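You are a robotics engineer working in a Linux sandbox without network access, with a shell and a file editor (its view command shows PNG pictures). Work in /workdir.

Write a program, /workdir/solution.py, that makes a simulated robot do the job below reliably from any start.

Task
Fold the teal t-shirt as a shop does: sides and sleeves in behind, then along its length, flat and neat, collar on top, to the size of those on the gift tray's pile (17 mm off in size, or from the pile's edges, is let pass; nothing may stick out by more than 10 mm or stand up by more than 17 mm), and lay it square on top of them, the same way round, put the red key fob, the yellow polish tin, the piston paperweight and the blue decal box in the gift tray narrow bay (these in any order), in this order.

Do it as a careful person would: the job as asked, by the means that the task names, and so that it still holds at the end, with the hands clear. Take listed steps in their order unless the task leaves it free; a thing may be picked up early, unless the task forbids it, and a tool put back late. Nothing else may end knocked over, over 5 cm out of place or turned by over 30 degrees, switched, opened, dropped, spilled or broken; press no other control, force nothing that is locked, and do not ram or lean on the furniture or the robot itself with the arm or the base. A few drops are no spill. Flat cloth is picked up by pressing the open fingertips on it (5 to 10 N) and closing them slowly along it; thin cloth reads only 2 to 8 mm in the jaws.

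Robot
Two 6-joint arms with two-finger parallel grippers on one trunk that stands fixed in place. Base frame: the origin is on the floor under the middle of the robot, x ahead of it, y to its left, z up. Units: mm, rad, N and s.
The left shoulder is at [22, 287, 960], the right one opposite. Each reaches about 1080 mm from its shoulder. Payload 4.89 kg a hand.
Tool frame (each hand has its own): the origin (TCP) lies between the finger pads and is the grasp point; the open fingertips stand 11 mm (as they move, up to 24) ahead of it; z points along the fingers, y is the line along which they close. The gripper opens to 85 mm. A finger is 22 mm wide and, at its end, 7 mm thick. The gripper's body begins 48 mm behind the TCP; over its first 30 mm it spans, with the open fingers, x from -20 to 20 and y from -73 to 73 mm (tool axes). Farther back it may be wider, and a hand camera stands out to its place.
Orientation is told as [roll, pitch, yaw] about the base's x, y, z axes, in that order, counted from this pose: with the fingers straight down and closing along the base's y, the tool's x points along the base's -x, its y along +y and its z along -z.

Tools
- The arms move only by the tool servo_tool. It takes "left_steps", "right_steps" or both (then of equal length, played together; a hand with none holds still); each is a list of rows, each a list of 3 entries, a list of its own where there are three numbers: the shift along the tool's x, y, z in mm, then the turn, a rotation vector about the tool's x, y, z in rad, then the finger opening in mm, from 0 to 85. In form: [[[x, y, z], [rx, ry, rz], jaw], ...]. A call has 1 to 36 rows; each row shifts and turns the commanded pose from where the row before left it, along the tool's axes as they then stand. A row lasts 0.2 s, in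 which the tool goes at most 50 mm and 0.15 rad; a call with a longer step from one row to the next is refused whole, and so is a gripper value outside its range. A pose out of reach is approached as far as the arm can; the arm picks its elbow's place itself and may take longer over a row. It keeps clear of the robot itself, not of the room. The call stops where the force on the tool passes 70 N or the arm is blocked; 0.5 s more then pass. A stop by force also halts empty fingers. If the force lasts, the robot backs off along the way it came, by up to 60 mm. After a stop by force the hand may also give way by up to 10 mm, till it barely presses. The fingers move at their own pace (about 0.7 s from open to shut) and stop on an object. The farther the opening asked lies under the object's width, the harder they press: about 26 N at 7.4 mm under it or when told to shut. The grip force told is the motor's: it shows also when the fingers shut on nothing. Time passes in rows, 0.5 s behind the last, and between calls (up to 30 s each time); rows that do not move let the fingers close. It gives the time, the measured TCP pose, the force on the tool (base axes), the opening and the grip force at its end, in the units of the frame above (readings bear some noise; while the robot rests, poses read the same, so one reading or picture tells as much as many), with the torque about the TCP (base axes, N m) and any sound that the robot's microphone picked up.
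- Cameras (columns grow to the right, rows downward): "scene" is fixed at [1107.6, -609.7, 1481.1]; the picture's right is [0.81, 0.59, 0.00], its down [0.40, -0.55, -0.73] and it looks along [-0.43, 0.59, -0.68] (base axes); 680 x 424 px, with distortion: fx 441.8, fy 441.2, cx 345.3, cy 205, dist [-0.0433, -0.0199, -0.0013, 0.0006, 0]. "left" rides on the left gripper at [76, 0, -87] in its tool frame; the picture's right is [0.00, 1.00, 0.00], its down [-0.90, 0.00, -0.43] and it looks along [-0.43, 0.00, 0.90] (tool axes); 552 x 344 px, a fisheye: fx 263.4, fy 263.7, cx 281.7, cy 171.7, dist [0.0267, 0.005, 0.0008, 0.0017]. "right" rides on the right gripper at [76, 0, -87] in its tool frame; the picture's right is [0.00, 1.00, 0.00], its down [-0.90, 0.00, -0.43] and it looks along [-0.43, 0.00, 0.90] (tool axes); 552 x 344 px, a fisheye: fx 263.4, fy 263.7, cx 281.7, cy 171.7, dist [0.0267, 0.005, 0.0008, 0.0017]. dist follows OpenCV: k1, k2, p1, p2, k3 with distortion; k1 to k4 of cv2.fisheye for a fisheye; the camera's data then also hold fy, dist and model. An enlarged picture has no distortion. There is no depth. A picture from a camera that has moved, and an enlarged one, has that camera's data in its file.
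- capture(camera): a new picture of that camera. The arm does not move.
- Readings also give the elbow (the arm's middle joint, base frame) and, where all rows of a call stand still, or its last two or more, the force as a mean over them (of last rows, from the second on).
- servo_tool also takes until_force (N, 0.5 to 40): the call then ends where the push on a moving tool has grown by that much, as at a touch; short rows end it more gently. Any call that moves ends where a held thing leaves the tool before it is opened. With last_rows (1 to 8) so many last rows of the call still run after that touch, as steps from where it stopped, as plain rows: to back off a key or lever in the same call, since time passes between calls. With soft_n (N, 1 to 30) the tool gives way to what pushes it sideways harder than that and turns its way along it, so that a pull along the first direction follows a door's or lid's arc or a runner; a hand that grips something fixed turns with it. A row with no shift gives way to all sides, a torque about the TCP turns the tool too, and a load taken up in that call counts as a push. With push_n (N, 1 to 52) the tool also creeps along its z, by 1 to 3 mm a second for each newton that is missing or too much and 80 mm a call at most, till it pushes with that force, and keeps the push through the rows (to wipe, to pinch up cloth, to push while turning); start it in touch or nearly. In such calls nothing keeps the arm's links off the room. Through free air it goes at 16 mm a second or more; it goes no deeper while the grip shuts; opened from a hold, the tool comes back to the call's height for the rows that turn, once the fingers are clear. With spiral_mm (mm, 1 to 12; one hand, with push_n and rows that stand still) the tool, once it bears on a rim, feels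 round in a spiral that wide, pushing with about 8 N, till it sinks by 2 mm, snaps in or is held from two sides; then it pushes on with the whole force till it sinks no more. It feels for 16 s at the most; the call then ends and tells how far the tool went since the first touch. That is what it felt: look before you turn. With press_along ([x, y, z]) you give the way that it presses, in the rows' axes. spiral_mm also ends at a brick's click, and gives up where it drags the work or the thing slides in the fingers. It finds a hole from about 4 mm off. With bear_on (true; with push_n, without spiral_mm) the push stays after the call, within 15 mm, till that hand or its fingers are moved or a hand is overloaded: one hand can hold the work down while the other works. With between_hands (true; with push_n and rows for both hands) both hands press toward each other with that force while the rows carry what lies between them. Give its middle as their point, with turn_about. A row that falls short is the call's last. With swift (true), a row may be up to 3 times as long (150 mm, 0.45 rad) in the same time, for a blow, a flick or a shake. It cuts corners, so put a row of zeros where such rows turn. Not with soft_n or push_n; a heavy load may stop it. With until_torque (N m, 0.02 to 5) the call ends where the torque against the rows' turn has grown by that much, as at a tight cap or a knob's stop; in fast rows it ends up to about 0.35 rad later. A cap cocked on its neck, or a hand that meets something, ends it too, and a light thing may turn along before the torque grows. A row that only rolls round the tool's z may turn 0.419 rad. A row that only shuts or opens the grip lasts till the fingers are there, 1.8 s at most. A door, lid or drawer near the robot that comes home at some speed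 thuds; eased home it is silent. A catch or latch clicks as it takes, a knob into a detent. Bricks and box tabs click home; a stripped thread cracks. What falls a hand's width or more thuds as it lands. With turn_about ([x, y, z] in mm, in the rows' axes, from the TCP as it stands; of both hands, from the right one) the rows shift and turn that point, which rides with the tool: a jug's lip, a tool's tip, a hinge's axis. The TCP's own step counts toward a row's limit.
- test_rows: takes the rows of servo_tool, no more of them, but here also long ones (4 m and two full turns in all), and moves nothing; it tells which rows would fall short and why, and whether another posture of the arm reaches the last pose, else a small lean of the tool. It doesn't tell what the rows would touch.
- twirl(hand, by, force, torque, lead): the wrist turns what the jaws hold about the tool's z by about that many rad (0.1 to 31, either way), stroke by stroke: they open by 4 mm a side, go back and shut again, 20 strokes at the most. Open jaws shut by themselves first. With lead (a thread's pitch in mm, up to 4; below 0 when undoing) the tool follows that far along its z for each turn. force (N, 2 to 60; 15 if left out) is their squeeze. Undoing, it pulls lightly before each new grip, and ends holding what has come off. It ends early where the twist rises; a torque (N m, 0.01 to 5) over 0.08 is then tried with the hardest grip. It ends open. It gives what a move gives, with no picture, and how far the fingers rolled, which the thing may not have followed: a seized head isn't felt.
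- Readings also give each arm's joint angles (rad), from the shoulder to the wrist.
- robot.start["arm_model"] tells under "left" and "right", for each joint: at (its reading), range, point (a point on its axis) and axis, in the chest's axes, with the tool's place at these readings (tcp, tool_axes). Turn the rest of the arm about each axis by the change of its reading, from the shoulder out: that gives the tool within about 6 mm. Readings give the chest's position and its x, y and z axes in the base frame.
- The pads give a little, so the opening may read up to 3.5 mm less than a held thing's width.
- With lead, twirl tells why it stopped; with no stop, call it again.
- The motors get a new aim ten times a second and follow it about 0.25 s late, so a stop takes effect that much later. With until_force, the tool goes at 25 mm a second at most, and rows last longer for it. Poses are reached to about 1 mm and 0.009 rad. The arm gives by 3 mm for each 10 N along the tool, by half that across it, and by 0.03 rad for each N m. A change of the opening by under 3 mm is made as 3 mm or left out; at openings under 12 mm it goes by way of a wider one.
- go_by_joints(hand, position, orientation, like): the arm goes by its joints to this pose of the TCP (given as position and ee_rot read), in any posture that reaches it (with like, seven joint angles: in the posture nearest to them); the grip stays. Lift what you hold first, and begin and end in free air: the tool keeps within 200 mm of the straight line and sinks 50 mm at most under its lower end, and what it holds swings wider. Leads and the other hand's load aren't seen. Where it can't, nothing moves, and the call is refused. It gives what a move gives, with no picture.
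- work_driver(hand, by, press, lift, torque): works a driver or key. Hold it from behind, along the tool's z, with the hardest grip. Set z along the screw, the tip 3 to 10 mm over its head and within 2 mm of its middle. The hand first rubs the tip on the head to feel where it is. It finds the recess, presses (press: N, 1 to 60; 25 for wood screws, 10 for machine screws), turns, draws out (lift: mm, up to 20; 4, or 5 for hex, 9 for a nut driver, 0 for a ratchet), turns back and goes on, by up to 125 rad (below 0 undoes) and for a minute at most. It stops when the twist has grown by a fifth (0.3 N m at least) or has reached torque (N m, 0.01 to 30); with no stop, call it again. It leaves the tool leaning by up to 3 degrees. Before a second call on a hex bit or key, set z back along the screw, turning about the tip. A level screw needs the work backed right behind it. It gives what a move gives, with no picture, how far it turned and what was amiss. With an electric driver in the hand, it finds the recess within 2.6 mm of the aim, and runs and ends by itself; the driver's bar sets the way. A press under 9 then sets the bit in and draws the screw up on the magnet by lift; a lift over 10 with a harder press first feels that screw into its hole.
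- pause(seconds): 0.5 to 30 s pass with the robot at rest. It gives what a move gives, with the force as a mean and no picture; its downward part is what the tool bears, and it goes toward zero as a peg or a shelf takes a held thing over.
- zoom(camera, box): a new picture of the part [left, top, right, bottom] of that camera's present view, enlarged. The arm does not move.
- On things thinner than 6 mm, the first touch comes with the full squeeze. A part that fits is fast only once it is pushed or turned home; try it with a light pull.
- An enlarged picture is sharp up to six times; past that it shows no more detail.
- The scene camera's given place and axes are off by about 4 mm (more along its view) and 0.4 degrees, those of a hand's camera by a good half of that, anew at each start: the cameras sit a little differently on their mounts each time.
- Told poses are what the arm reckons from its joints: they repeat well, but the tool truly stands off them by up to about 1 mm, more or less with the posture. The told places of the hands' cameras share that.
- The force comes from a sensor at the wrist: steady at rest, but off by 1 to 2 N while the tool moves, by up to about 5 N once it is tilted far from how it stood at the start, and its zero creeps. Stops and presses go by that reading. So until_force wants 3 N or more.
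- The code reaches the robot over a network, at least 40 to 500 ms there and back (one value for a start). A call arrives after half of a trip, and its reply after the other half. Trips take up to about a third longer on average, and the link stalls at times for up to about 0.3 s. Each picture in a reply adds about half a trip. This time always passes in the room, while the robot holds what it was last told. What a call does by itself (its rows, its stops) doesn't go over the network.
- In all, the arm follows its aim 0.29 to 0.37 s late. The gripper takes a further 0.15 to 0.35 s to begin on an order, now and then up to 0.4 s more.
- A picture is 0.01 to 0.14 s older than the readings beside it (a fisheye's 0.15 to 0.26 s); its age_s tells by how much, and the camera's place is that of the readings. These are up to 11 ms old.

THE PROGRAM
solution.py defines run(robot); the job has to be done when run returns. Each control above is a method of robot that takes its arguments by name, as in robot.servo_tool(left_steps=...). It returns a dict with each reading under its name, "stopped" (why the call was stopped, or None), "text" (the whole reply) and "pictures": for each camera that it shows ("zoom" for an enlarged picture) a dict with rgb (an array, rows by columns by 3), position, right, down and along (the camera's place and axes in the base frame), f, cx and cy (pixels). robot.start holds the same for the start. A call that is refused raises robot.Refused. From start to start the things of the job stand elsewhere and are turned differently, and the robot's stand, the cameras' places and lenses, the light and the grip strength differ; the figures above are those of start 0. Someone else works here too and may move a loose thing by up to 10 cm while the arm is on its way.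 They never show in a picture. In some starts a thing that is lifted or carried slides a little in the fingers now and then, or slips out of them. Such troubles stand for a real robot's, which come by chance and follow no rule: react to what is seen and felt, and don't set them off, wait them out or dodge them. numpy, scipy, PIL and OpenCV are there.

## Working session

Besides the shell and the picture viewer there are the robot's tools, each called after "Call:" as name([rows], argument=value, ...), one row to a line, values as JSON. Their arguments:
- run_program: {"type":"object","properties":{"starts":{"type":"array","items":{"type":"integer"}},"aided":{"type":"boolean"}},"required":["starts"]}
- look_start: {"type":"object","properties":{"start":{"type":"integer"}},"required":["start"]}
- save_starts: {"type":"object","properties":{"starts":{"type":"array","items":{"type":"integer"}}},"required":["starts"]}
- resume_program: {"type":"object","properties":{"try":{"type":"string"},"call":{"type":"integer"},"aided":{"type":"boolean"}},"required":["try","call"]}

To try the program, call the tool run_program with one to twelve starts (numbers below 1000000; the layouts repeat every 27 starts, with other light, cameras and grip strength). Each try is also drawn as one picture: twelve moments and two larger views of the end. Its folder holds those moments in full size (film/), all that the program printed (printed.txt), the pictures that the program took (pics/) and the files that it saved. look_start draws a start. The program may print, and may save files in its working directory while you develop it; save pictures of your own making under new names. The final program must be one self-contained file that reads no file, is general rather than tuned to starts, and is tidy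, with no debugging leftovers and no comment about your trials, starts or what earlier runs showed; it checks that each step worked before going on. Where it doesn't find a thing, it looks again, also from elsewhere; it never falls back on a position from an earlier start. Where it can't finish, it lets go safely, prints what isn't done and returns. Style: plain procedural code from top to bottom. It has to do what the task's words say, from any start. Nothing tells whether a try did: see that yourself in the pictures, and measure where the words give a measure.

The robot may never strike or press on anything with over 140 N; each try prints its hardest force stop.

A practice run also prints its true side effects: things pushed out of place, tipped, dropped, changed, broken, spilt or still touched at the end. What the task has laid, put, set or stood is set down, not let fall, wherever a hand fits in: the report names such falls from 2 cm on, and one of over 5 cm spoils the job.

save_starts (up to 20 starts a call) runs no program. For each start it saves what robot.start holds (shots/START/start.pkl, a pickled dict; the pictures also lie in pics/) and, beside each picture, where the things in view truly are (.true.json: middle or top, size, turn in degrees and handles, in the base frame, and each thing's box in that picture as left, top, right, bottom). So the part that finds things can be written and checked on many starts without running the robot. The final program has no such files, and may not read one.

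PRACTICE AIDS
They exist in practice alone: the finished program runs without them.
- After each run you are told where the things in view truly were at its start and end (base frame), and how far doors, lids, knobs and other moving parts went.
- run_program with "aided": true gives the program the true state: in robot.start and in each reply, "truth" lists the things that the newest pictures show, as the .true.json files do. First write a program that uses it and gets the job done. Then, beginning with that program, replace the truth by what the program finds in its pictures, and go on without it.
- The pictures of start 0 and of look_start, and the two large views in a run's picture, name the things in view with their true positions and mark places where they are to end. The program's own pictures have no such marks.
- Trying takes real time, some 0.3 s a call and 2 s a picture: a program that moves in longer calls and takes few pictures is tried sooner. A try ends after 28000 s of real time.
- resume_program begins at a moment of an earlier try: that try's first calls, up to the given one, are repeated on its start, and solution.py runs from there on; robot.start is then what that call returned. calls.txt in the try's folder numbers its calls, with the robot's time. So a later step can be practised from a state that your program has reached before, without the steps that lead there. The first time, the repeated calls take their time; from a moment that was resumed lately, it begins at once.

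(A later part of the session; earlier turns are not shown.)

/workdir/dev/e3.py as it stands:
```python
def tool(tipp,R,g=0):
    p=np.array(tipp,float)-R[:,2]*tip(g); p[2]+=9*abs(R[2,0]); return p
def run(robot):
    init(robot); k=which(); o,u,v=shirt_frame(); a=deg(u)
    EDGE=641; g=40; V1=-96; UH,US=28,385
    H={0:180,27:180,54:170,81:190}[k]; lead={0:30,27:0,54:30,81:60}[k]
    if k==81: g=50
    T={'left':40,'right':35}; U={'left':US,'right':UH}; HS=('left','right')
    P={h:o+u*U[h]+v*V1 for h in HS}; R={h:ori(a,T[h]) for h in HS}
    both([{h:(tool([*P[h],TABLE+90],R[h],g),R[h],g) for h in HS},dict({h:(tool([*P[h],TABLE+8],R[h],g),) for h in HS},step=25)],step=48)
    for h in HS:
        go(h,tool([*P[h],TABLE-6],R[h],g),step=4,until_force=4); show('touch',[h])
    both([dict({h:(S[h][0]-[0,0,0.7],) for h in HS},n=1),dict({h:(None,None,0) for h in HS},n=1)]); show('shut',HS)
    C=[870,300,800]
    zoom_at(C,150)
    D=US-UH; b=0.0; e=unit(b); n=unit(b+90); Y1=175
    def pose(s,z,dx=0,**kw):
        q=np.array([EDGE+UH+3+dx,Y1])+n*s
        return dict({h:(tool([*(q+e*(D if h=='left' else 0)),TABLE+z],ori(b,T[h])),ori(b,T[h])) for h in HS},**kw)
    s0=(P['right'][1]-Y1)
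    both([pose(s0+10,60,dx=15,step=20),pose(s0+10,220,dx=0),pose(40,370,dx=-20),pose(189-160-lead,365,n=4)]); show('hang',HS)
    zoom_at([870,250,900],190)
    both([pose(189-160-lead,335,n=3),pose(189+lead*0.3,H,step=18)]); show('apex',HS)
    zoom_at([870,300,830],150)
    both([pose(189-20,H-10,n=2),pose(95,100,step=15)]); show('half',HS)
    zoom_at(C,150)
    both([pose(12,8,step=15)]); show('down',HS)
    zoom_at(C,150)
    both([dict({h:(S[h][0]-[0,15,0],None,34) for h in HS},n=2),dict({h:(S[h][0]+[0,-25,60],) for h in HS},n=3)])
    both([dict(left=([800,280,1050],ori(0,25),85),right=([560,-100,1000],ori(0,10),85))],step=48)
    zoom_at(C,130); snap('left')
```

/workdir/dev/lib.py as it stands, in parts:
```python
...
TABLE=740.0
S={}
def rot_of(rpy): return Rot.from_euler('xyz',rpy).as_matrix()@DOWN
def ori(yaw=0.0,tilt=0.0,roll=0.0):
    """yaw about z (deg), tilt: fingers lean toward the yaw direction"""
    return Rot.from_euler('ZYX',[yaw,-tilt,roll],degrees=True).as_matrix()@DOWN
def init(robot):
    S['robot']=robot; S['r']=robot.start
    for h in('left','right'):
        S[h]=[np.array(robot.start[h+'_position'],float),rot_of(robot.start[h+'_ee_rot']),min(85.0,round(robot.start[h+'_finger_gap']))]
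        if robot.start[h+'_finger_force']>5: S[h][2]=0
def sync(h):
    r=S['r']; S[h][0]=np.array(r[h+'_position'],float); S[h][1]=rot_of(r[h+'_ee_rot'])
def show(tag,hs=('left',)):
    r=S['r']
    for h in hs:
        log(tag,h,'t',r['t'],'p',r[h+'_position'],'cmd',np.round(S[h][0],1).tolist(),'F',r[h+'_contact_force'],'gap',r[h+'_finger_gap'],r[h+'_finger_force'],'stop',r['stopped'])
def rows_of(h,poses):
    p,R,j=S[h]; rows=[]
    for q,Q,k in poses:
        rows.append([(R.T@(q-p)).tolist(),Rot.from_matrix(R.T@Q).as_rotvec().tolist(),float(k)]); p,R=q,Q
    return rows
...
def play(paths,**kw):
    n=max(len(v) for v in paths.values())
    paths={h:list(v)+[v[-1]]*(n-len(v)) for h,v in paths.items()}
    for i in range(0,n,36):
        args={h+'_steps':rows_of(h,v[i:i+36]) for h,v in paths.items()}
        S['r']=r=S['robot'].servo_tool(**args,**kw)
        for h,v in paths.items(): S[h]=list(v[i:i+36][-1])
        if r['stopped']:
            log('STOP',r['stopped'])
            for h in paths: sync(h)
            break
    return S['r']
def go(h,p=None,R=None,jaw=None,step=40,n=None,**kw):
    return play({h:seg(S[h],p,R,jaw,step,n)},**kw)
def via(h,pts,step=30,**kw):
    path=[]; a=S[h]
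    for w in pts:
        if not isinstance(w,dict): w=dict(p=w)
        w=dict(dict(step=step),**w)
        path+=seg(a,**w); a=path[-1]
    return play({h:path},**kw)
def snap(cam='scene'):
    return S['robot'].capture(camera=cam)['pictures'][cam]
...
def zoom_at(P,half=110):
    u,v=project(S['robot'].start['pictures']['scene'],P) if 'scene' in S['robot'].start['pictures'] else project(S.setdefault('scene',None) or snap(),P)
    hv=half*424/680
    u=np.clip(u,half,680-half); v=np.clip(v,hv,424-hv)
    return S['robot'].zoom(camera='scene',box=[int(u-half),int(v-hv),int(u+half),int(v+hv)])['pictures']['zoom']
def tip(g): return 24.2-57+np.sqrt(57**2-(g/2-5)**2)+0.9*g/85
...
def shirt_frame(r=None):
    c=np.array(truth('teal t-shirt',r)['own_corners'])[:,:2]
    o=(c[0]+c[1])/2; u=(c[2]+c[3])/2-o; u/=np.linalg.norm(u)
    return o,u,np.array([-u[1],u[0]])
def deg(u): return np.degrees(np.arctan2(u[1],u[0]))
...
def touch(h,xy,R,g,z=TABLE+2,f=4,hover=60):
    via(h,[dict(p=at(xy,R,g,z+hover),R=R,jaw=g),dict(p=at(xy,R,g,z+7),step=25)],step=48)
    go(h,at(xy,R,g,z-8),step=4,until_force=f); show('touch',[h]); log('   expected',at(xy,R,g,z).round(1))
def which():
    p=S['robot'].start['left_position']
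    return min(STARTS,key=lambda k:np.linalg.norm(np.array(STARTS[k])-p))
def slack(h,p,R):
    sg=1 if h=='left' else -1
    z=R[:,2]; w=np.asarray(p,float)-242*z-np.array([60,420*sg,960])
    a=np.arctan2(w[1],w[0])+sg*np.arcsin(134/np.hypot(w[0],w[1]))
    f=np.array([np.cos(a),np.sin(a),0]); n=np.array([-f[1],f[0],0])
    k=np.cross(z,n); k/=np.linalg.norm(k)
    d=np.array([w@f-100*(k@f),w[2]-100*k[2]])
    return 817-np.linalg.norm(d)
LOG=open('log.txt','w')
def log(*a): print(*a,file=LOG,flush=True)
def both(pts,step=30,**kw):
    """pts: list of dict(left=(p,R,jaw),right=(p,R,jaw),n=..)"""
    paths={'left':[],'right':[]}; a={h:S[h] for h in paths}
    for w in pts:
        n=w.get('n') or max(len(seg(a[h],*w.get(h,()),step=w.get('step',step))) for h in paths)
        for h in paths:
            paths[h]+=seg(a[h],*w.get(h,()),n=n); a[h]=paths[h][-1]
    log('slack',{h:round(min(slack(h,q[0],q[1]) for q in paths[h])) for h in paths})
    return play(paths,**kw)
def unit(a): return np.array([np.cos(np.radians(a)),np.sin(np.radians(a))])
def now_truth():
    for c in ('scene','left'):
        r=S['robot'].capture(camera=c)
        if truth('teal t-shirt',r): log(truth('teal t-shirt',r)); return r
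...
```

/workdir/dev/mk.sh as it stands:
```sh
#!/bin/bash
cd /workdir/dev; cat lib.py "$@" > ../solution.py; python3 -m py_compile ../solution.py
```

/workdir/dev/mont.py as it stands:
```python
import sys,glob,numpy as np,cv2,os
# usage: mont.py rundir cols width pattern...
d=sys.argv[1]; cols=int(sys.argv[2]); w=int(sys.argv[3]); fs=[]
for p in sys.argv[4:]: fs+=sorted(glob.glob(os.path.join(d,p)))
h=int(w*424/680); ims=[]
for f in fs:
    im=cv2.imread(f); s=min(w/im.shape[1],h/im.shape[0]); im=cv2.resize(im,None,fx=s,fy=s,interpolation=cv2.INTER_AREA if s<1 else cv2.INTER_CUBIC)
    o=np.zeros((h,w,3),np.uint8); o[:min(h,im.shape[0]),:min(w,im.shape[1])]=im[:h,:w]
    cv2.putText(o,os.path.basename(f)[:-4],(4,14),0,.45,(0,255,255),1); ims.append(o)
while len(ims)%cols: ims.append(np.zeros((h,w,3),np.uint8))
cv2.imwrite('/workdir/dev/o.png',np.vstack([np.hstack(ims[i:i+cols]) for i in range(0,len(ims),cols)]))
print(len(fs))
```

Call:
run_program(starts=[0,27,54,81], aided=true)

```text
start 0: the program ran to its end; ended at 27 s after 17 calls; force stops 1, the hardest at 86 N; side effects: none; picture: runs/007_start0/film.png
truly, at the start (base frame, mm): teal t-shirt middle [913.0, 400.0, 742.0], its own corners (two of the hem, then the upper outer ends) [[700.0, 589.0, 742.0], [666.0, 258.0, 742.0], [1002.0, 138.0, 743.0], [1052.0, 640.0, 743.0]], the middle of its top edge [1115.0, 380.0, 742.0], 100% lying open; red key fob middle [891.0, -275.0, 748.0], turned -64.0 degrees; gift tray narrow bay top [743.0, -38.0, 744.0], turned -96.0 degrees; yellow polish tin middle [774.0, -271.0, 751.0], turned 122.0 degrees; piston paperweight middle [677.0, -259.0, 759.0], turned 171.0 degrees; blue decal box middle [815.0, -373.0, 750.0], turned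 -17.0 degrees
truly, at the end (base frame, mm): teal t-shirt middle [917.0, 391.0, 742.0], its own corners (two of the hem, then the upper outer ends) [[706.0, 582.0, 742.0], [670.0, 251.0, 742.0], [1007.0, 130.0, 743.0], [1057.0, 630.0, 742.0]], the middle of its top edge [1117.0, 370.0, 742.0], 100% lying open; red key fob middle [891.0, -275.0, 748.0], turned -64.0 degrees; gift tray narrow bay top [743.0, -38.0, 744.0], turned -96.0 degrees; yellow polish tin middle [774.0, -271.0, 751.0], turned 122.0 degrees; piston paperweight middle [677.0, -259.0, 759.0], turned 171.0 degrees; blue decal box middle [815.0, -373.0, 750.0], turned -17.0 degrees; gift tray middle [897.0, -53.0, 751.0], turned -96.0 degrees

start 27: the program ran to its end; ended at 25 s after 17 calls; force stops 1, the hardest at 84 N; side effects: none; picture: runs/007_start27/film.png
truly, at the start (base frame, mm): teal t-shirt middle [913.0, 400.0, 742.0], its own corners (two of the hem, then the upper outer ends) [[700.0, 589.0, 742.0], [666.0, 258.0, 742.0], [1002.0, 137.0, 743.0], [1053.0, 639.0, 743.0]], the middle of its top edge [1115.0, 379.0, 742.0], 100% lying open; red key fob middle [891.0, -275.0, 748.0], turned -64.0 degrees; gift tray narrow bay top [743.0, -38.0, 744.0], turned -96.0 degrees; yellow polish tin middle [774.0, -271.0, 751.0], turned 122.0 degrees; piston paperweight middle [677.0, -259.0, 759.0], turned 171.0 degrees; blue decal box middle [814.0, -374.0, 750.0], turned -17.0 degrees; gift tray middle [897.0, -53.0, 751.0], turned -96.0 degrees
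truly, at the end (base frame, mm): teal t-shirt middle [909.0, 348.0, 742.0], its own corners (two of the hem, then the upper outer ends) [[685.0, 524.0, 742.0], [671.0, 193.0, 742.0], [1009.0, 93.0, 741.0], [1036.0, 594.0, 742.0]], the middle of its top edge [1111.0, 338.0, 742.0], 100% lying open; red key fob middle [891.0, -275.0, 748.0], turned -64.0 degrees; gift tray narrow bay top [743.0, -38.0, 744.0], turned -96.0 degrees; yellow polish tin middle [774.0, -271.0, 751.0], turned 122.0 degrees; piston paperweight middle [677.0, -259.0, 759.0], turned 171.0 degrees; blue decal box middle [814.0, -374.0, 750.0], turned -17.0 degrees; gift tray middle [897.0, -53.0, 751.0], turned -96.0 degrees

start 54: the program ran to its end; ended at 23 s after 17 calls; force stops 1, the hardest at 83 N; side effects: none; picture: runs/007_start54/film.png
truly, at the start (base frame, mm): teal t-shirt middle [913.0, 400.0, 742.0], its own corners (two of the hem, then the upper outer ends) [[700.0, 589.0, 742.0], [666.0, 258.0, 742.0], [1002.0, 137.0, 743.0], [1053.0, 639.0, 743.0]], the middle of its top edge [1115.0, 379.0, 742.0], 100% lying open; red key fob middle [891.0, -275.0, 748.0], turned -64.0 degrees; gift tray narrow bay top [743.0, -38.0, 744.0], turned -96.0 degrees; yellow polish tin middle [774.0, -271.0, 751.0], turned 122.0 degrees; piston paperweight middle [677.0, -259.0, 759.0], turned 171.0 degrees; blue decal box middle [814.0, -374.0, 750.0], turned -17.0 degrees
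truly, at the end (base frame, mm): teal t-shirt middle [928.0, 368.0, 742.0], its own corners (two of the hem, then the upper outer ends) [[725.0, 567.0, 742.0], [675.0, 238.0, 742.0], [1005.0, 103.0, 741.0], [1079.0, 599.0, 742.0]], the middle of its top edge [1126.0, 336.0, 742.0], 100% lying open; red key fob middle [891.0, -275.0, 748.0], turned -64.0 degrees; gift tray narrow bay top [743.0, -38.0, 744.0], turned -96.0 degrees; yellow polish tin middle [774.0, -271.0, 751.0], turned 122.0 degrees; piston paperweight middle [677.0, -259.0, 759.0], turned 171.0 degrees; blue decal box middle [814.0, -374.0, 750.0], turned -17.0 degrees; gift tray middle [897.0, -53.0, 751.0], turned -96.0 degrees

start 81: the program ran to its end; ended at 27 s after 17 calls; force stops 1, the hardest at 88 N; side effects: none; picture: runs/007_start81/film.png
truly, at the start (base frame, mm): teal t-shirt middle [913.0, 400.0, 742.0], its own corners (two of the hem, then the upper outer ends) [[700.0, 589.0, 742.0], [666.0, 258.0, 742.0], [1002.0, 137.0, 743.0], [1053.0, 639.0, 743.0]], the middle of its top edge [1115.0, 379.0, 742.0], 100% lying open; red key fob middle [891.0, -275.0, 748.0], turned -64.0 degrees; gift tray narrow bay top [743.0, -38.0, 744.0], turned -96.0 degrees; yellow polish tin middle [774.0, -271.0, 751.0], turned 122.0 degrees; piston paperweight middle [677.0, -259.0, 759.0], turned 171.0 degrees; blue decal box middle [814.0, -374.0, 750.0], turned -17.0 degrees
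truly, at the end (base frame, mm): teal t-shirt middle [909.0, 368.0, 742.0], its own corners (two of the hem, then the upper outer ends) [[690.0, 550.0, 742.0], [669.0, 221.0, 742.0], [1006.0, 110.0, 742.0], [1041.0, 612.0, 742.0]], the middle of its top edge [1110.0, 354.0, 742.0], 100% lying open; red key fob middle [891.0, -275.0, 748.0], turned -64.0 degrees; gift tray narrow bay top [743.0, -38.0, 744.0], turned -96.0 degrees; yellow polish tin middle [774.0, -271.0, 751.0], turned 122.0 degrees; piston paperweight middle [677.0, -259.0, 759.0], turned 171.0 degrees; blue decal box middle [814.0, -374.0, 750.0], turned -17.0 degrees; gift tray middle [897.0, -53.0, 751.0], turned -96.0 degrees
```

```bash
cd /workdir; ls runs; L=$(ls runs | tail -1 | cut -c1-3); cat runs/${L}_start0/log.txt | cut -c1-170; python3 dev/mont.py runs 6 340 "${L}_*/pics/*zoom.png"
```

```text
002_start1
004_start0
005_start0
005_start2
005_start3
005_start4
007_start0
007_start27
007_start54
007_start81
slack {'left': 67, 'right': 13}
touch left t 5.3 p [1024.2, 285.2, 860.4] cmd [1042.0, 291.0, 757.1] F [3.4, 2.8, -0.6] gap 40.0 0.1 stop None
touch right t 7.0 p [686.8, 320.6, 840.5] cmd [688.4, 326.5, 757.7] F [0.1, 2.0, 0.2] gap 39.5 0.1 stop None
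slack {'left': 65, 'right': 14}
shut left t 9.0 p [1024.1, 285.5, 859.4] cmd [1042.0, 291.0, 756.4] F [3.7, 2.9, -0.5] gap 0.0 21.3 stop None
shut right t 9.0 p [686.8, 320.6, 840.6] cmd [688.4, 326.5, 757.0] F [0.0, 1.9, -0.2] gap 0.0 20.9 stop None
slack {'left': 15, 'right': 14}
hang left t 11.9 p [1008.5, 329.4, 980.3] cmd [1013.6, 174.0, 1129.2] F [3.8, 2.7, -0.3] gap 0.0 21.0 stop None
hang right t 11.9 p [669.2, 329.3, 939.4] cmd [658.2, 174.0, 1129.8] F [0.0, 2.0, -0.4] gap 0.0 21.2 stop None
slack {'left': 19, 'right': -10}
apex left t 14.5 p [1006.9, 369.4, 920.4] cmd [1013.6, 373.0, 944.2] F [4.4, 2.7, -0.6] gap 0.0 20.9 stop None
apex right t 14.5 p [668.3, 364.9, 881.0] cmd [658.2, 373.0, 944.8] F [0.1, 1.5, 0.1] gap 0.0 21.0 stop None
slack {'left': 92, 'right': 3}
half left t 17.7 p [1006.3, 266.6, 840.8] cmd [1013.6, 270.0, 864.2] F [4.6, 2.2, -0.6] gap 0.0 21.3 stop None
half right t 17.7 p [668.7, 262.0, 801.0] cmd [658.2, 270.0, 864.8] F [-0.3, 0.9, -0.5] gap 0.0 20.8 stop None
slack {'left': 70, 'right': 95}
STOP stopped in row 9 (right hand): the force on the tool passed its limit at 86 N (the readings are from after the stop); the commanded pose is now the measured one
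down left t 20.8 p [1004.1, 196.3, 767.1] cmd [1004.1, 196.3, 767.1] F [3.2, 1.5, 2.5] gap 0.0 21.0 stop stopped in row 9 (right hand): the force on the tool passed its l
down right t 20.8 p [668.4, 206.0, 765.2] cmd [668.4, 206.0, 765.2] F [-2.5, -0.3, 5.5] gap 0.0 20.7 stop stopped in row 9 (right hand): the force on the tool passed its 
slack {'left': 75, 'right': 152}
slack {'left': 100, 'right': 198}
24
```

View /workdir/dev/o.png

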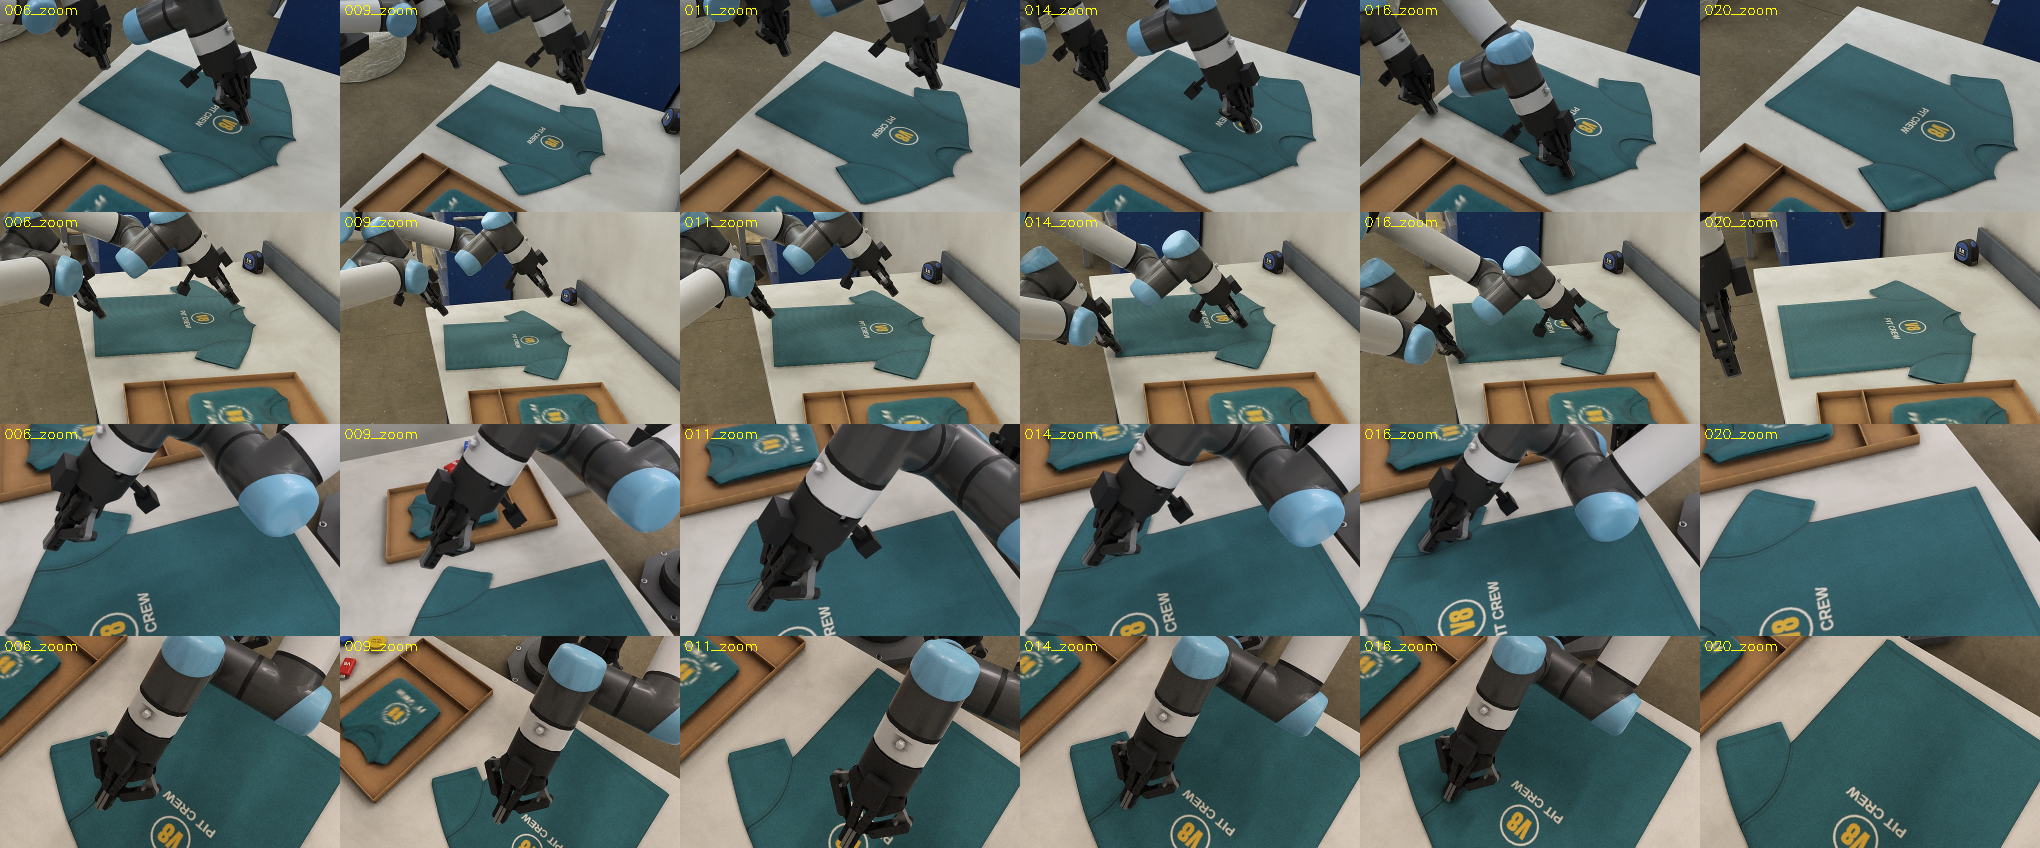

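```bash
cd /workdir/dev; python3 - <<'E'
s=open('lib.py').read()
s=s.replace("""        if r['stopped']:
            log('STOP',r['stopped'])
""","""        off={h:round(float(np.linalg.norm(np.array(r[h+'_position'])-S[h][0])),1) for h in paths}
        if not r['stopped'] and max(off.values())>5 and not kw.get('push_n'):
            log('SHORT',off,r['text'].split('chest axes')[-1][60:])
            for h in paths: sync(h)
            if S.get('strict',True): raise Short()
        if r['stopped']:
            log('STOP',r['stopped'][:90])
""").replace("S={}\n","S={}\nclass Short(Exception): pass\n")
s=s.replace("def unit(a)","""def tool(tipp,R,g=0):
    p=np.array(tipp,float)-R[:,2]*tip(g); p[2]+=9*abs(R[2,0]); return p
def test(seq):
    args={h+'_steps':rows_of(h,[[np.array(w[h][0],float),w[h][1],S[h][2]] for w in seq]) for h in seq[0]}
    return S['robot'].test_rows(**args)
def unit(a)""")
s=s.replace("STARTS=","""def run(robot):
    init(robot)
    try: main(robot)
    except Short: log('aborted'); snap()
STARTS=""")
open('lib.py','w').write(s)
E
cat > e4.py <<'E'
def main(robot):
    o,u,v=shirt_frame(); a=deg(u)
    g=40; V1=-96; UH,US=28,385
    T={'left':40,'right':35}; U={'left':US,'right':UH}; HS=('left','right')
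    P={h:o+u*U[h]+v*V1 for h in HS}; R={h:ori(a,T[h]) for h in HS}
    w={h:(tool([*P[h],TABLE+90],R[h],g),R[h],g) for h in HS}
    w2={h:(tool([*P[h],TABLE+2],R[h],g),R[h],g) for h in HS}
    r=test([w,w2]); log(list(r.keys())); log(r['text'])
    for h in HS: log(test([{h:w[h]},{h:w2[h]}])['text'])
    S['strict']=False
    r=both([w],step=48); log(r['text']); snap()
    r=both([w2],step=48); log(r['text']); snap()
E
./mk.sh e4.py
```

```text
(no output)
```

Call:
run_program(starts=[0], aided=true)

```text
start 0: the program ran to its end; ended at 7 s after 7 calls; force stops 0; side effects: none; picture: runs/008_start0/film.png
truly, at the start (base frame, mm): teal t-shirt middle [913.0, 400.0, 742.0], its own corners (two of the hem, then the upper outer ends) [[700.0, 589.0, 742.0], [666.0, 258.0, 742.0], [1002.0, 138.0, 743.0], [1052.0, 640.0, 743.0]], the middle of its top edge [1115.0, 380.0, 742.0], 100% lying open; red key fob middle [891.0, -275.0, 748.0], turned -64.0 degrees; gift tray narrow bay top [743.0, -38.0, 744.0], turned -96.0 degrees; yellow polish tin middle [774.0, -271.0, 751.0], turned 122.0 degrees; piston paperweight middle [677.0, -259.0, 759.0], turned 171.0 degrees; blue decal box middle [815.0, -373.0, 750.0], turned -17.0 degrees
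truly, at the end (base frame, mm): teal t-shirt middle [913.0, 400.0, 742.0], its own corners (two of the hem, then the upper outer ends) [[700.0, 589.0, 742.0], [666.0, 258.0, 742.0], [1002.0, 138.0, 743.0], [1052.0, 640.0, 743.0]], the middle of its top edge [1115.0, 380.0, 742.0], 100% lying open; red key fob middle [891.0, -275.0, 748.0], turned -64.0 degrees; gift tray narrow bay top [743.0, -38.0, 744.0], turned -96.0 degrees; yellow polish tin middle [774.0, -271.0, 751.0], turned 122.0 degrees; piston paperweight middle [677.0, -259.0, 759.0], turned 171.0 degrees; blue decal box middle [815.0, -373.0, 750.0], turned -17.0 degrees; folded teal t-shirt middle [940.0, -56.0, 754.0], turned -96.0 degrees; gift tray middle [897.0, -53.0, 751.0], turned -96.0 degrees
```

```bash
cd /workdir; L=$(ls runs | tail -1 | cut -c1-3); cat runs/${L}_start0/log.txt | grep -vE "force|torque|gap|chest" | cut -c1-700; python3 dev/mont.py runs 2 680 "${L}_*/pics/00[1-9]*scene.png"
```

```text
['stopped', 'text', 'left hand would fall short', 'right hand would fall short', 'truth', 'pictures']
left hand would fall short: row 1, 2 (row 1: the arm would meet the other arm; short by 20.0 mm and 0.017 rad; another posture of the arm reaches the last pose)
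right hand would fall short: row 1, 2 (row 1: the arm would meet the other arm; short by 6.0 mm and 0.0 rad; another posture of the arm reaches the last pose)
every row is in reach
right hand would fall short: row 1, 2 (row 1: the arm would meet the other arm; short by 319.0 mm and 0.279 rad; another posture of the arm reaches the last pose)
slack {'left': 70, 'right': 13}
SHORT {'left': 20.0, 'right': 6.0} , 1.0]]
t: 4.9
left_position: [1024.1, 286.1, 860.6]
left_ee_rot: [0.0, -0.667, -0.096]
left_joint angles: [-0.017, 1.098, 0.0, 0.908, 2.669, 1.501, -0.089]
left_elbow: [438.1, 420.0, 1154.0]
left hand out of reach, approached as far as the arm can: row 15 (row 15: the arm would meet the other arm; short by 20.0 mm and 0.017 rad)
right_position: [686.7, 320.8, 854.9]
right_ee_rot: [0.0, -0.607, -0.101]
right_joint angles: [0.846, 1.297, 0.0, 0.424, 2.107, 2.053, 0.852]
right_elbow: [325.9, -109.0, 1075.0]
right hand out of reach, approached as far as the arm can: row 15 (row 15: the arm would meet the other arm; short by 6.0 mm and 0.0 rad)
left joints allow a turn about the tool's z of: [2.967, -3.142]
right joints allow a turn about the tool's z of: [2.094, -3.84]
slack {'left': 66, 'right': 14}
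SHORT {'left': 87.9, 'right': 60.6} 
t: 6.6
left_position: [1025.9, 286.0, 851.4]
left_ee_rot: [0.0, -0.677, -0.096]
left_joint angles: [-0.017, 1.114, 0.0, 0.908, 2.695, 1.499, -0.089]
left_elbow: [440.9, 420.1, 1148.0]
left hand out of reach, approached as far as the arm can: row 1 (row 1: the arm would meet the other arm; short by 23.0 mm and 0.0 rad)
right_position: [687.2, 322.5, 826.1]
right_ee_rot: [0.002, -0.609, -0.101]
right_joint angles: [0.846, 1.333, 0.0, 0.426, 2.147, 2.053, 0.852]
right_elbow: [327.7, -106.1, 1060.1]
left joints allow a turn about the tool's z of: [2.967, -3.142]
right joints allow a turn about the tool's z of: [2.094, -3.84]
2
```

```bash
cd /workdir/dev; cat > arm.py <<'E'
def links(h,p,R):
    sg=1 if h=='left' else -1
    p=np.asarray(p,float); z=R[:,2]; B=np.array([60,420*sg,960.]); W=p-242*z; w=W-B
    a=np.arctan2(w[1],w[0])+sg*np.arcsin(134/np.hypot(w[0],w[1]))
    f=np.array([np.cos(a),np.sin(a),0]); n=np.array([-f[1],f[0],0]); up=np.array([0,0,1.])
    k=np.cross(z,n); k/=np.linalg.norm(k); m=-sg*n
    d=np.array([w@f-100*(k@f),w[2]-100*k[2]]); L=min(np.linalg.norm(d),816.9)
    t=np.arctan2(d[1],d[0])+np.arccos((425**2+L*L-392**2)/(2*425*L))
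    E=B+425*(np.cos(t)*f+np.sin(t)*up); W1=B+d[0]*f+d[1]*up
    x=R[:,0]
    return [(B+138*m,E+138*m,50),(E+27*m,E+147*m,55),(E+7*m,W1+7*m,38),(W1-13*m,W1+127*m,40),(W-110*k,W+10*k,40),
            (W-20*z,p-95*z,42),(p-95*z,p+15*z,22),(p-120*z,p+80*x-90*z,24),(p-110*z,p-50*x-105*z,28)]
def segdist(a,b,c,d):
    t=np.linspace(0,1,24)[:,None]; P=a+t*(b-a); e=d-c
    s=np.clip((P-c)@e/(e@e),0,1)[:,None]
    return np.linalg.norm(P-c-s*e,axis=1).min()
def clearance(l,r,which=False):
    A=links('left',*l[:2]); Bq=links('right',*r[:2])
    v=min((segdist(a,b,c,d)-r1-r2,i,j) for i,(a,b,r1) in enumerate(A) for j,(c,d,r2) in enumerate(Bq))
    return v if which else v[0]
E
cat > t3.py <<'E'
exec(open('lib.py').read()); exec(open('arm.py').read())
print(clearance(([1024.1,286.1,860.6],rot_of([0,-.667,-.096])),([686.7,320.8,854.9],rot_of([0,-.607,-.101])),1))
print(clearance(([1025.9,286,851.4],rot_of([0,-.677,-.096])),([687.2,322.5,826.1],rot_of([0,-.609,-.101])),1))
print(links('left',[1024.1,286.1,860.6],rot_of([0,-.667,-.096]))[2][0])
print('right grip pos, bearing -> best (min of slackL, slackR, clear) over tilts')
for z in (2,190,360):
 for P in ((620,200),(620,280),(620,360),(620,440),(700,200),(700,280),(700,360),(780,140),(780,220)):
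  out=[]
  for b in (0,10,20,30,45):
    best=[]
    for tl in (20,30,40,50):
      for tr in (0,15,30,45,55):
        Rl,Rr=ori(b,tl),ori(b,tr); l=(tool([*(P+unit(b)*357),740+z],Rl),Rl); r=(tool([*P,740+z],Rr),Rr)
        v=(slack('left',*l),slack('right',*r),clearance(l,r)); best.append((min(v),tl,tr,v))
    m=max(best); out.append('%d/%d:%4d%4d%4d'%(m[1],m[2],*m[3]))
  print(z,P,' | '.join(out))
E
python3 t3.py
```

```text
(np.float64(11.37032580184308), 2, 4)
(np.float64(19.87076453538573), 2, 4)
[ 438.35610426  419.71630831 1153.70229191]
right grip pos, bearing -> best (min of slackL, slackR, clear) over tilts
2 (620, 200) 40/55: 123 182 100 | 30/55: 113 205 129 | 30/55: 132 225 153 | 30/55: 155 240 160 | 20/55: 176 253 213
2 (620, 280) 30/55: 117 115  98 | 30/55: 127 138 109 | 30/55: 142 158 137 | 30/55: 161 175 154 | 20/55: 174 191 208
2 (620, 360) 50/45: 167  46  58 | 40/55: 158  69  96 | 40/55: 167  90 106 | 40/55: 181 108 109 | 30/55: 192 126 158
2 (620, 440) 50/45: 170 -24  53 | 50/55: 171  -1  59 | 50/55: 175  19  59 | 50/55: 184  38  60 | 50/55: 206  58  66
2 (700, 200) 40/55:  46 137  49 | 50/55:  70 158  61 | 40/55:  73 176 112 | 40/55:  94 190 119 | 40/55: 133 199 133
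2 (700, 280) 40/55:  63  73  66 | 40/55:  71  95  82 | 40/55:  84 114 109 | 40/55: 101 129 114 | 40/55: 136 141 125
2 (700, 360) 50/45:  87   6  34 | 50/55:  91  29  59 | 50/55:  99  49  60 | 40/55: 101  65 110 | 40/55: 131  79 119
2 (780, 140) 50/55: -33 130  17 | 50/55: -21 149  52 | 50/55:  -5 165  68 | 50/55:  14 174  75 | 50/55:  52 178  92
2 (780, 220) 50/45: -12  70   4 | 50/55:  -3  92   9 | 50/55:   9 109  58 | 50/55:  27 121  70 | 50/55:  61 127  84
190 (620, 200) 30/15:  83 103  53 | 40/55: 129 217  64 | 40/55: 146 238 112 | 30/55: 137 255 160 | 30/55: 178 269 173
190 (620, 280) 30/15: 101  41  36 | 30/15: 110  50  54 | 40/55: 157 170  74 | 30/55: 143 189 121 | 30/55: 180 205 165
190 (620, 360) 40/55: 147  51  32 | 40/30: 152  31  23 | 40/55: 161 100  41 | 40/55: 174 120  80 | 30/55: 173 138 155
190 (620, 440) 50/55: 177 -20  39 | 50/55: 177   5  24 | 40/55: 156  29  23 | 40/55: 166  49  47 | 40/55: 189  69 111
190 (700, 200) 50/30:  65  99  31 | 40/30:  51 114  56 | 40/55:  67 189  78 | 40/55:  87 204 119 | 40/55: 125 213 133
190 (700, 280) 50/30:  83  37  12 | 50/30:  90  53  34 | 40/30:  78  66  59 | 40/55:  95 141 104 | 40/55: 128 154 125
190 (700, 360) 50/55:  93  13  -3 | 50/55:  97  38  -1 | 50/55: 105  59  22 | 40/55:  95  76  69 | 40/55: 124  91 119
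190 (780, 140) 50/55: -28 140  26 | 50/55: -17 161  63 | 50/55:  -1 178  68 | 50/55:  18 188  75 | 50/55:  54 191  92
190 (780, 220) 50/45:  -7  68  16 | 50/55:   1 103  22 | 50/55:  14 121  62 | 50/55:  31 133  70 | 50/55:  64 140  84
360 (620, 200) 50/30: 105  86  46 | 40/30:  81 102  58 | 40/45:  96 171  74 | 40/55: 114 216 119 | 40/55: 148 229 133
360 (620, 280) 50/30: 123  25  20 | 50/30: 130  42  42 | 40/30: 107  56  58 | 40/45: 123 124  79 | 40/55: 152 169 124
360 (620, 360) 50/45: 134   0 -22 | 50/45: 138  23  -8 | 50/45: 145  44   6 | 50/45: 156  60  42 | 40/55: 148 106 116
360 (620, 440) 50/55: 136 -51 -35 | 50/55: 137 -24 -32 | 50/45: 141 -23  -8 | 50/55: 150  19  -2 | 50/55: 169  40  66
360 (700, 200) 50/30:  31  42  46 | 50/45:  40 109  51 | 50/55:  53 154  65 | 50/55:  70 168  72 | 50/55: 101 177  86
360 (700, 280) 40/45:  14  26 -11 | 50/45:  54  48  16 | 50/45:  65  66  53 | 50/55:  79 109  67 | 40/55:  79 121 125
360 (700, 360) 30/55: -17 -17 -30 | 30/55: -12   7 -13 | 50/45:  69   4  19 | 50/55:  80  46  46 | 50/55: 105  61  72
360 (780, 140) 50/55: -59 106  60 | 50/55: -48 127  63 | 50/55: -34 143  68 | 50/55: -15 153  75 | 50/55:  17 155  92
360 (780, 220) 50/55: -39  49  35 | 50/55: -30  71  60 | 50/55: -18  89  64 | 50/55:  -2 101  70 | 50/55:  28 107  84
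```

```bash
cd /workdir/dev; python3 - <<'E'
s=open('lib.py').read()
s=s.replace("LOG=open",open('arm.py').read()+"LOG=open")
s=s.replace("for h in paths})\n    return play","for h in paths},'clear',round(min(clearance(l,r) for l,r in zip(paths['left'],paths['right']))))\n    return play")
open('lib.py','w').write(s)
E
cat > e3.py <<'E'
def main(robot):
    k=which(); o,u,v=shirt_frame(); a=deg(u); HS=('left','right')
    h='left'; c=o+u*70-v*70
    touch(h,c,ori(a,0),85)
    go(h,S[h][0]+[-5,-100,0],ori(a+17),step=14)
    via(h,[S[h][0]+[0,0,40],dict(p=[800,350,1000],R=ori(15,20),step=48)])
    o,u,v=shirt_frame(now_truth()); a=deg(u); log('a',a)
    EDGE=641; g=40; V1=-96; UH,US=28,385
    H={0:180,27:180,54:170,81:190}[k]; lead={0:30,27:0,54:30,81:60}[k]
    if k==81: g=50
    T={'left':38,'right':42}; U={'left':US,'right':UH}
    P={h:o+u*U[h]+v*V1 for h in HS}; R={h:ori(a,T[h]) for h in HS}
    both([{h:(tool([*P[h],TABLE+70],R[h],g),R[h],g) for h in HS},dict({h:(tool([*P[h],TABLE+8],R[h],g),) for h in HS},step=25)],step=48)
    for h in HS:
        go(h,tool([*P[h],TABLE-6],R[h],g),step=4,until_force=4); show('touch',[h])
    both([dict({h:(S[h][0]-[0,0,0.7],) for h in HS},n=1),dict({h:(None,None,0) for h in HS},n=1)]); show('shut',HS)
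    C=[870,330,800]
    zoom_at(C,150)
    D=US-UH; b=25.0; e=unit(b); n=unit(b+90); Q=np.array([EDGE+100,170])
    def pose(s,z,dx=0,**kw):
        q=Q+n*s+e*dx
        return dict({h:(tool([*(q+e*(D if h=='left' else 0)),TABLE+z],ori(b,T[h])),ori(b,T[h])) for h in HS},**kw)
    both([dict({h:(S[h][0]+[0,10,50],) for h in HS},step=17),pose(90,220,dx=-30),pose(40,365,dx=-30),pose(189-160-lead,360,dx=-20,n=4)]); show('hang',HS)
    zoom_at([870,250,900],190)
    both([pose(189-160-lead,335,n=3),pose(189+lead*0.3,H,step=18)]); show('apex',HS)
    zoom_at([870,330,830],150)
    both([pose(189-20,H-10,n=2),pose(95,100,step=15)]); show('half',HS)
    zoom_at(C,150)
    both([pose(12,8,step=15)]); show('down',HS)
    zoom_at(C,150)
    N=np.array([*n,0])
    both([dict({h:(S[h][0]-N*15,None,34) for h in HS},n=2),dict({h:(S[h][0]-N*25+[0,0,60],) for h in HS},n=3)])
    both([dict(left=([800,300,1050],ori(10,10),85),right=([560,-100,1000],ori(0,10),85))],step=48)
    zoom_at(C,130); snap('left')
E
./mk.sh e3.py
```

```text
(no output)
```

Call:
run_program(starts=[0,27,54,81], aided=true)

```text
start 0: the program ran to its end; ended at 32 s after 14 calls; force stops 0; side effects: gt tee is still touched; picture: runs/009_start0/film.png
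truly, at the start (base frame, mm): teal t-shirt middle [913.0, 400.0, 742.0], its own corners (two of the hem, then the upper outer ends) [[700.0, 589.0, 742.0], [666.0, 258.0, 742.0], [1002.0, 138.0, 743.0], [1052.0, 640.0, 743.0]], the middle of its top edge [1115.0, 380.0, 742.0], 100% lying open; red key fob middle [891.0, -275.0, 748.0], turned -64.0 degrees; gift tray narrow bay top [743.0, -38.0, 744.0], turned -96.0 degrees; yellow polish tin middle [774.0, -271.0, 751.0], turned 122.0 degrees; piston paperweight middle [677.0, -259.0, 759.0], turned 171.0 degrees; blue decal box middle [815.0, -373.0, 750.0], turned -17.0 degrees
truly, at the end (base frame, mm): teal t-shirt middle [910.0, 250.0, 981.0], its own corners (two of the hem, then the upper outer ends) [[701.0, 157.0, 848.0], [713.0, 139.0, 1047.0], [1033.0, 277.0, 961.0], [997.0, 323.0, 770.0]], the middle of its top edge [1087.0, 331.0, 1017.0], 14% lying open; red key fob middle [891.0, -275.0, 748.0], turned -64.0 degrees; gift tray narrow bay top [743.0, -38.0, 744.0], turned -96.0 degrees; yellow polish tin middle [774.0, -271.0, 751.0], turned 122.0 degrees; piston paperweight middle [677.0, -259.0, 759.0], turned 171.0 degrees; blue decal box middle [815.0, -373.0, 750.0], turned -17.0 degrees

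start 27: the program ran to its end; ended at 45 s after 22 calls; force stops 0; side effects: none; picture: runs/009_start27/film.png
truly, at the start (base frame, mm): teal t-shirt middle [913.0, 400.0, 742.0], its own corners (two of the hem, then the upper outer ends) [[700.0, 589.0, 742.0], [666.0, 258.0, 742.0], [1002.0, 137.0, 743.0], [1053.0, 639.0, 743.0]], the middle of its top edge [1115.0, 379.0, 742.0], 100% lying open; red key fob middle [891.0, -275.0, 748.0], turned -64.0 degrees; gift tray narrow bay top [743.0, -38.0, 744.0], turned -96.0 degrees; yellow polish tin middle [774.0, -271.0, 751.0], turned 122.0 degrees; piston paperweight middle [677.0, -259.0, 759.0], turned 171.0 degrees; blue decal box middle [814.0, -374.0, 750.0], turned -17.0 degrees; gift tray middle [897.0, -53.0, 751.0], turned -96.0 degrees
truly, at the end (base frame, mm): teal t-shirt middle [891.0, 329.0, 748.0], its own corners (two of the hem, then the upper outer ends) [[682.0, 241.0, 742.0], [698.0, 205.0, 742.0], [981.0, 403.0, 745.0], [976.0, 346.0, 741.0]], the middle of its top edge [1068.0, 419.0, 742.0], 52% lying open; red key fob middle [891.0, -275.0, 748.0], turned -64.0 degrees; gift tray narrow bay top [743.0, -38.0, 744.0], turned -96.0 degrees; yellow polish tin middle [774.0, -271.0, 751.0], turned 122.0 degrees; piston paperweight middle [677.0, -259.0, 759.0], turned 171.0 degrees; blue decal box middle [814.0, -374.0, 750.0], turned -17.0 degrees; gift tray middle [897.0, -53.0, 751.0], turned -96.0 degrees

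start 54: the program ran to its end; ended at 24 s after 14 calls; force stops 0; side effects: gt tee is still touched; picture: runs/009_start54/film.png
truly, at the start (base frame, mm): teal t-shirt middle [913.0, 400.0, 742.0], its own corners (two of the hem, then the upper outer ends) [[700.0, 589.0, 742.0], [666.0, 258.0, 742.0], [1002.0, 137.0, 743.0], [1053.0, 639.0, 743.0]], the middle of its top edge [1115.0, 379.0, 742.0], 100% lying open; red key fob middle [891.0, -275.0, 748.0], turned -64.0 degrees; gift tray narrow bay top [743.0, -38.0, 744.0], turned -96.0 degrees; yellow polish tin middle [774.0, -271.0, 751.0], turned 122.0 degrees; piston paperweight middle [677.0, -259.0, 759.0], turned 171.0 degrees; blue decal box middle [814.0, -374.0, 750.0], turned -17.0 degrees
truly, at the end (base frame, mm): teal t-shirt middle [909.0, 249.0, 980.0], its own corners (two of the hem, then the upper outer ends) [[693.0, 168.0, 851.0], [712.0, 139.0, 1044.0], [1034.0, 277.0, 963.0], [987.0, 328.0, 771.0]], the middle of its top edge [1087.0, 324.0, 1010.0], 16% lying open; red key fob middle [891.0, -275.0, 748.0], turned -64.0 degrees; gift tray narrow bay top [743.0, -38.0, 744.0], turned -96.0 degrees; yellow polish tin middle [774.0, -271.0, 751.0], turned 122.0 degrees; piston paperweight middle [677.0, -259.0, 759.0], turned 171.0 degrees; blue decal box middle [814.0, -374.0, 750.0], turned -17.0 degrees

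start 81: the program ran to its end; ended at 28 s after 12 calls; force stops 0; side effects: gt tee is still touched; picture: runs/009_start81/film.png
truly, at the start (base frame, mm): teal t-shirt middle [913.0, 400.0, 742.0], its own corners (two of the hem, then the upper outer ends) [[700.0, 589.0, 742.0], [666.0, 258.0, 742.0], [1002.0, 137.0, 743.0], [1053.0, 639.0, 743.0]], the middle of its top edge [1115.0, 379.0, 742.0], 100% lying open; red key fob middle [891.0, -275.0, 748.0], turned -64.0 degrees; gift tray narrow bay top [743.0, -38.0, 744.0], turned -96.0 degrees; yellow polish tin middle [774.0, -271.0, 751.0], turned 122.0 degrees; piston paperweight middle [677.0, -259.0, 759.0], turned 171.0 degrees; blue decal box middle [814.0, -374.0, 750.0], turned -17.0 degrees
truly, at the end (base frame, mm): teal t-shirt middle [903.0, 243.0, 992.0], its own corners (two of the hem, then the upper outer ends) [[687.0, 153.0, 863.0], [707.0, 123.0, 1059.0], [1023.0, 278.0, 968.0], [986.0, 322.0, 776.0]], the middle of its top edge [1084.0, 325.0, 1022.0], 15% lying open; red key fob middle [891.0, -275.0, 748.0], turned -64.0 degrees; gift tray narrow bay top [743.0, -38.0, 744.0], turned -96.0 degrees; yellow polish tin middle [774.0, -271.0, 751.0], turned 122.0 degrees; piston paperweight middle [677.0, -259.0, 759.0], turned 171.0 degrees; blue decal box middle [814.0, -374.0, 750.0], turned -17.0 degrees
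```

```bash
cd /workdir; L=$(ls runs | tail -1 | cut -c1-3); cat runs/${L}_start0/log.txt | cut -c1-170; python3 dev/mont.py runs 6 340 "${L}_*/pics/*zoom.png"
```

```text
STOP stopped in row 4 (left hand): the force on the tool changed by as much as was asked; the c
touch left t 4.9 p [746.2, 347.2, 753.3] cmd [746.2, 347.2, 753.3] F [0.2, 0.6, 1.7] gap 85.1 0.1 stop stopped in row 4 (left hand): the force on the tool changed by as m
   expected [745.7 346.9 753. ]
{'name': 'teal t-shirt', 'centre': [886.0, 346.0, 742.0], 'corners': [[690.0, 139.0, 742.0], [1042.0, 121.0, 741.0], [952.0, 615.0, 743.0], [628.0, 466.0, 737.0]], 'top_z
a 10.967238933183781
slack {'left': 53, 'right': 142} clear 34
STOP stopped in row 4 (left hand): the force on the tool changed by as much as was asked; the c
touch left t 16.2 p [1041.2, 277.7, 766.5] cmd [1041.2, 277.7, 766.5] F [4.5, 2.0, 1.2] gap 40.0 0.8 stop stopped in row 4 (left hand): the force on the tool changed by a
STOP stopped in row 4 (right hand): the force on the tool changed by as much as was asked; the 
touch right t 17.9 p [690.0, 210.8, 765.6] cmd [690.0, 210.8, 765.6] F [0.2, 1.9, 1.5] gap 40.9 0.7 stop stopped in row 4 (right hand): the force on the tool changed by a
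slack {'left': 53, 'right': 141} clear 49
shut left t 24.0 p [1040.7, 278.0, 767.2] cmd [1041.2, 277.7, 765.8] F [3.7, 1.9, 2.7] gap 4.5 7.5 stop None
shut right t 24.0 p [690.0, 211.6, 766.6] cmd [690.0, 210.8, 764.9] F [0.6, 2.6, 3.4] gap 4.5 6.8 stop None
slack {'left': -3, 'right': 126} clear 37
hang left t 29.7 p [1031.6, 306.1, 1123.1] cmd [1033.5, 305.3, 1124.4] F [3.7, 1.4, -0.7] gap 4.5 7.2 stop None
hang right t 29.7 p [709.0, 154.1, 1123.2] cmd [708.8, 153.9, 1123.8] F [0.8, 2.4, -0.8] gap 3.9 6.2 stop None
slack {'left': -10, 'right': 79} clear 45
SHORT {'left': 267.3, 'right': 262.4} 
aborted
11
```

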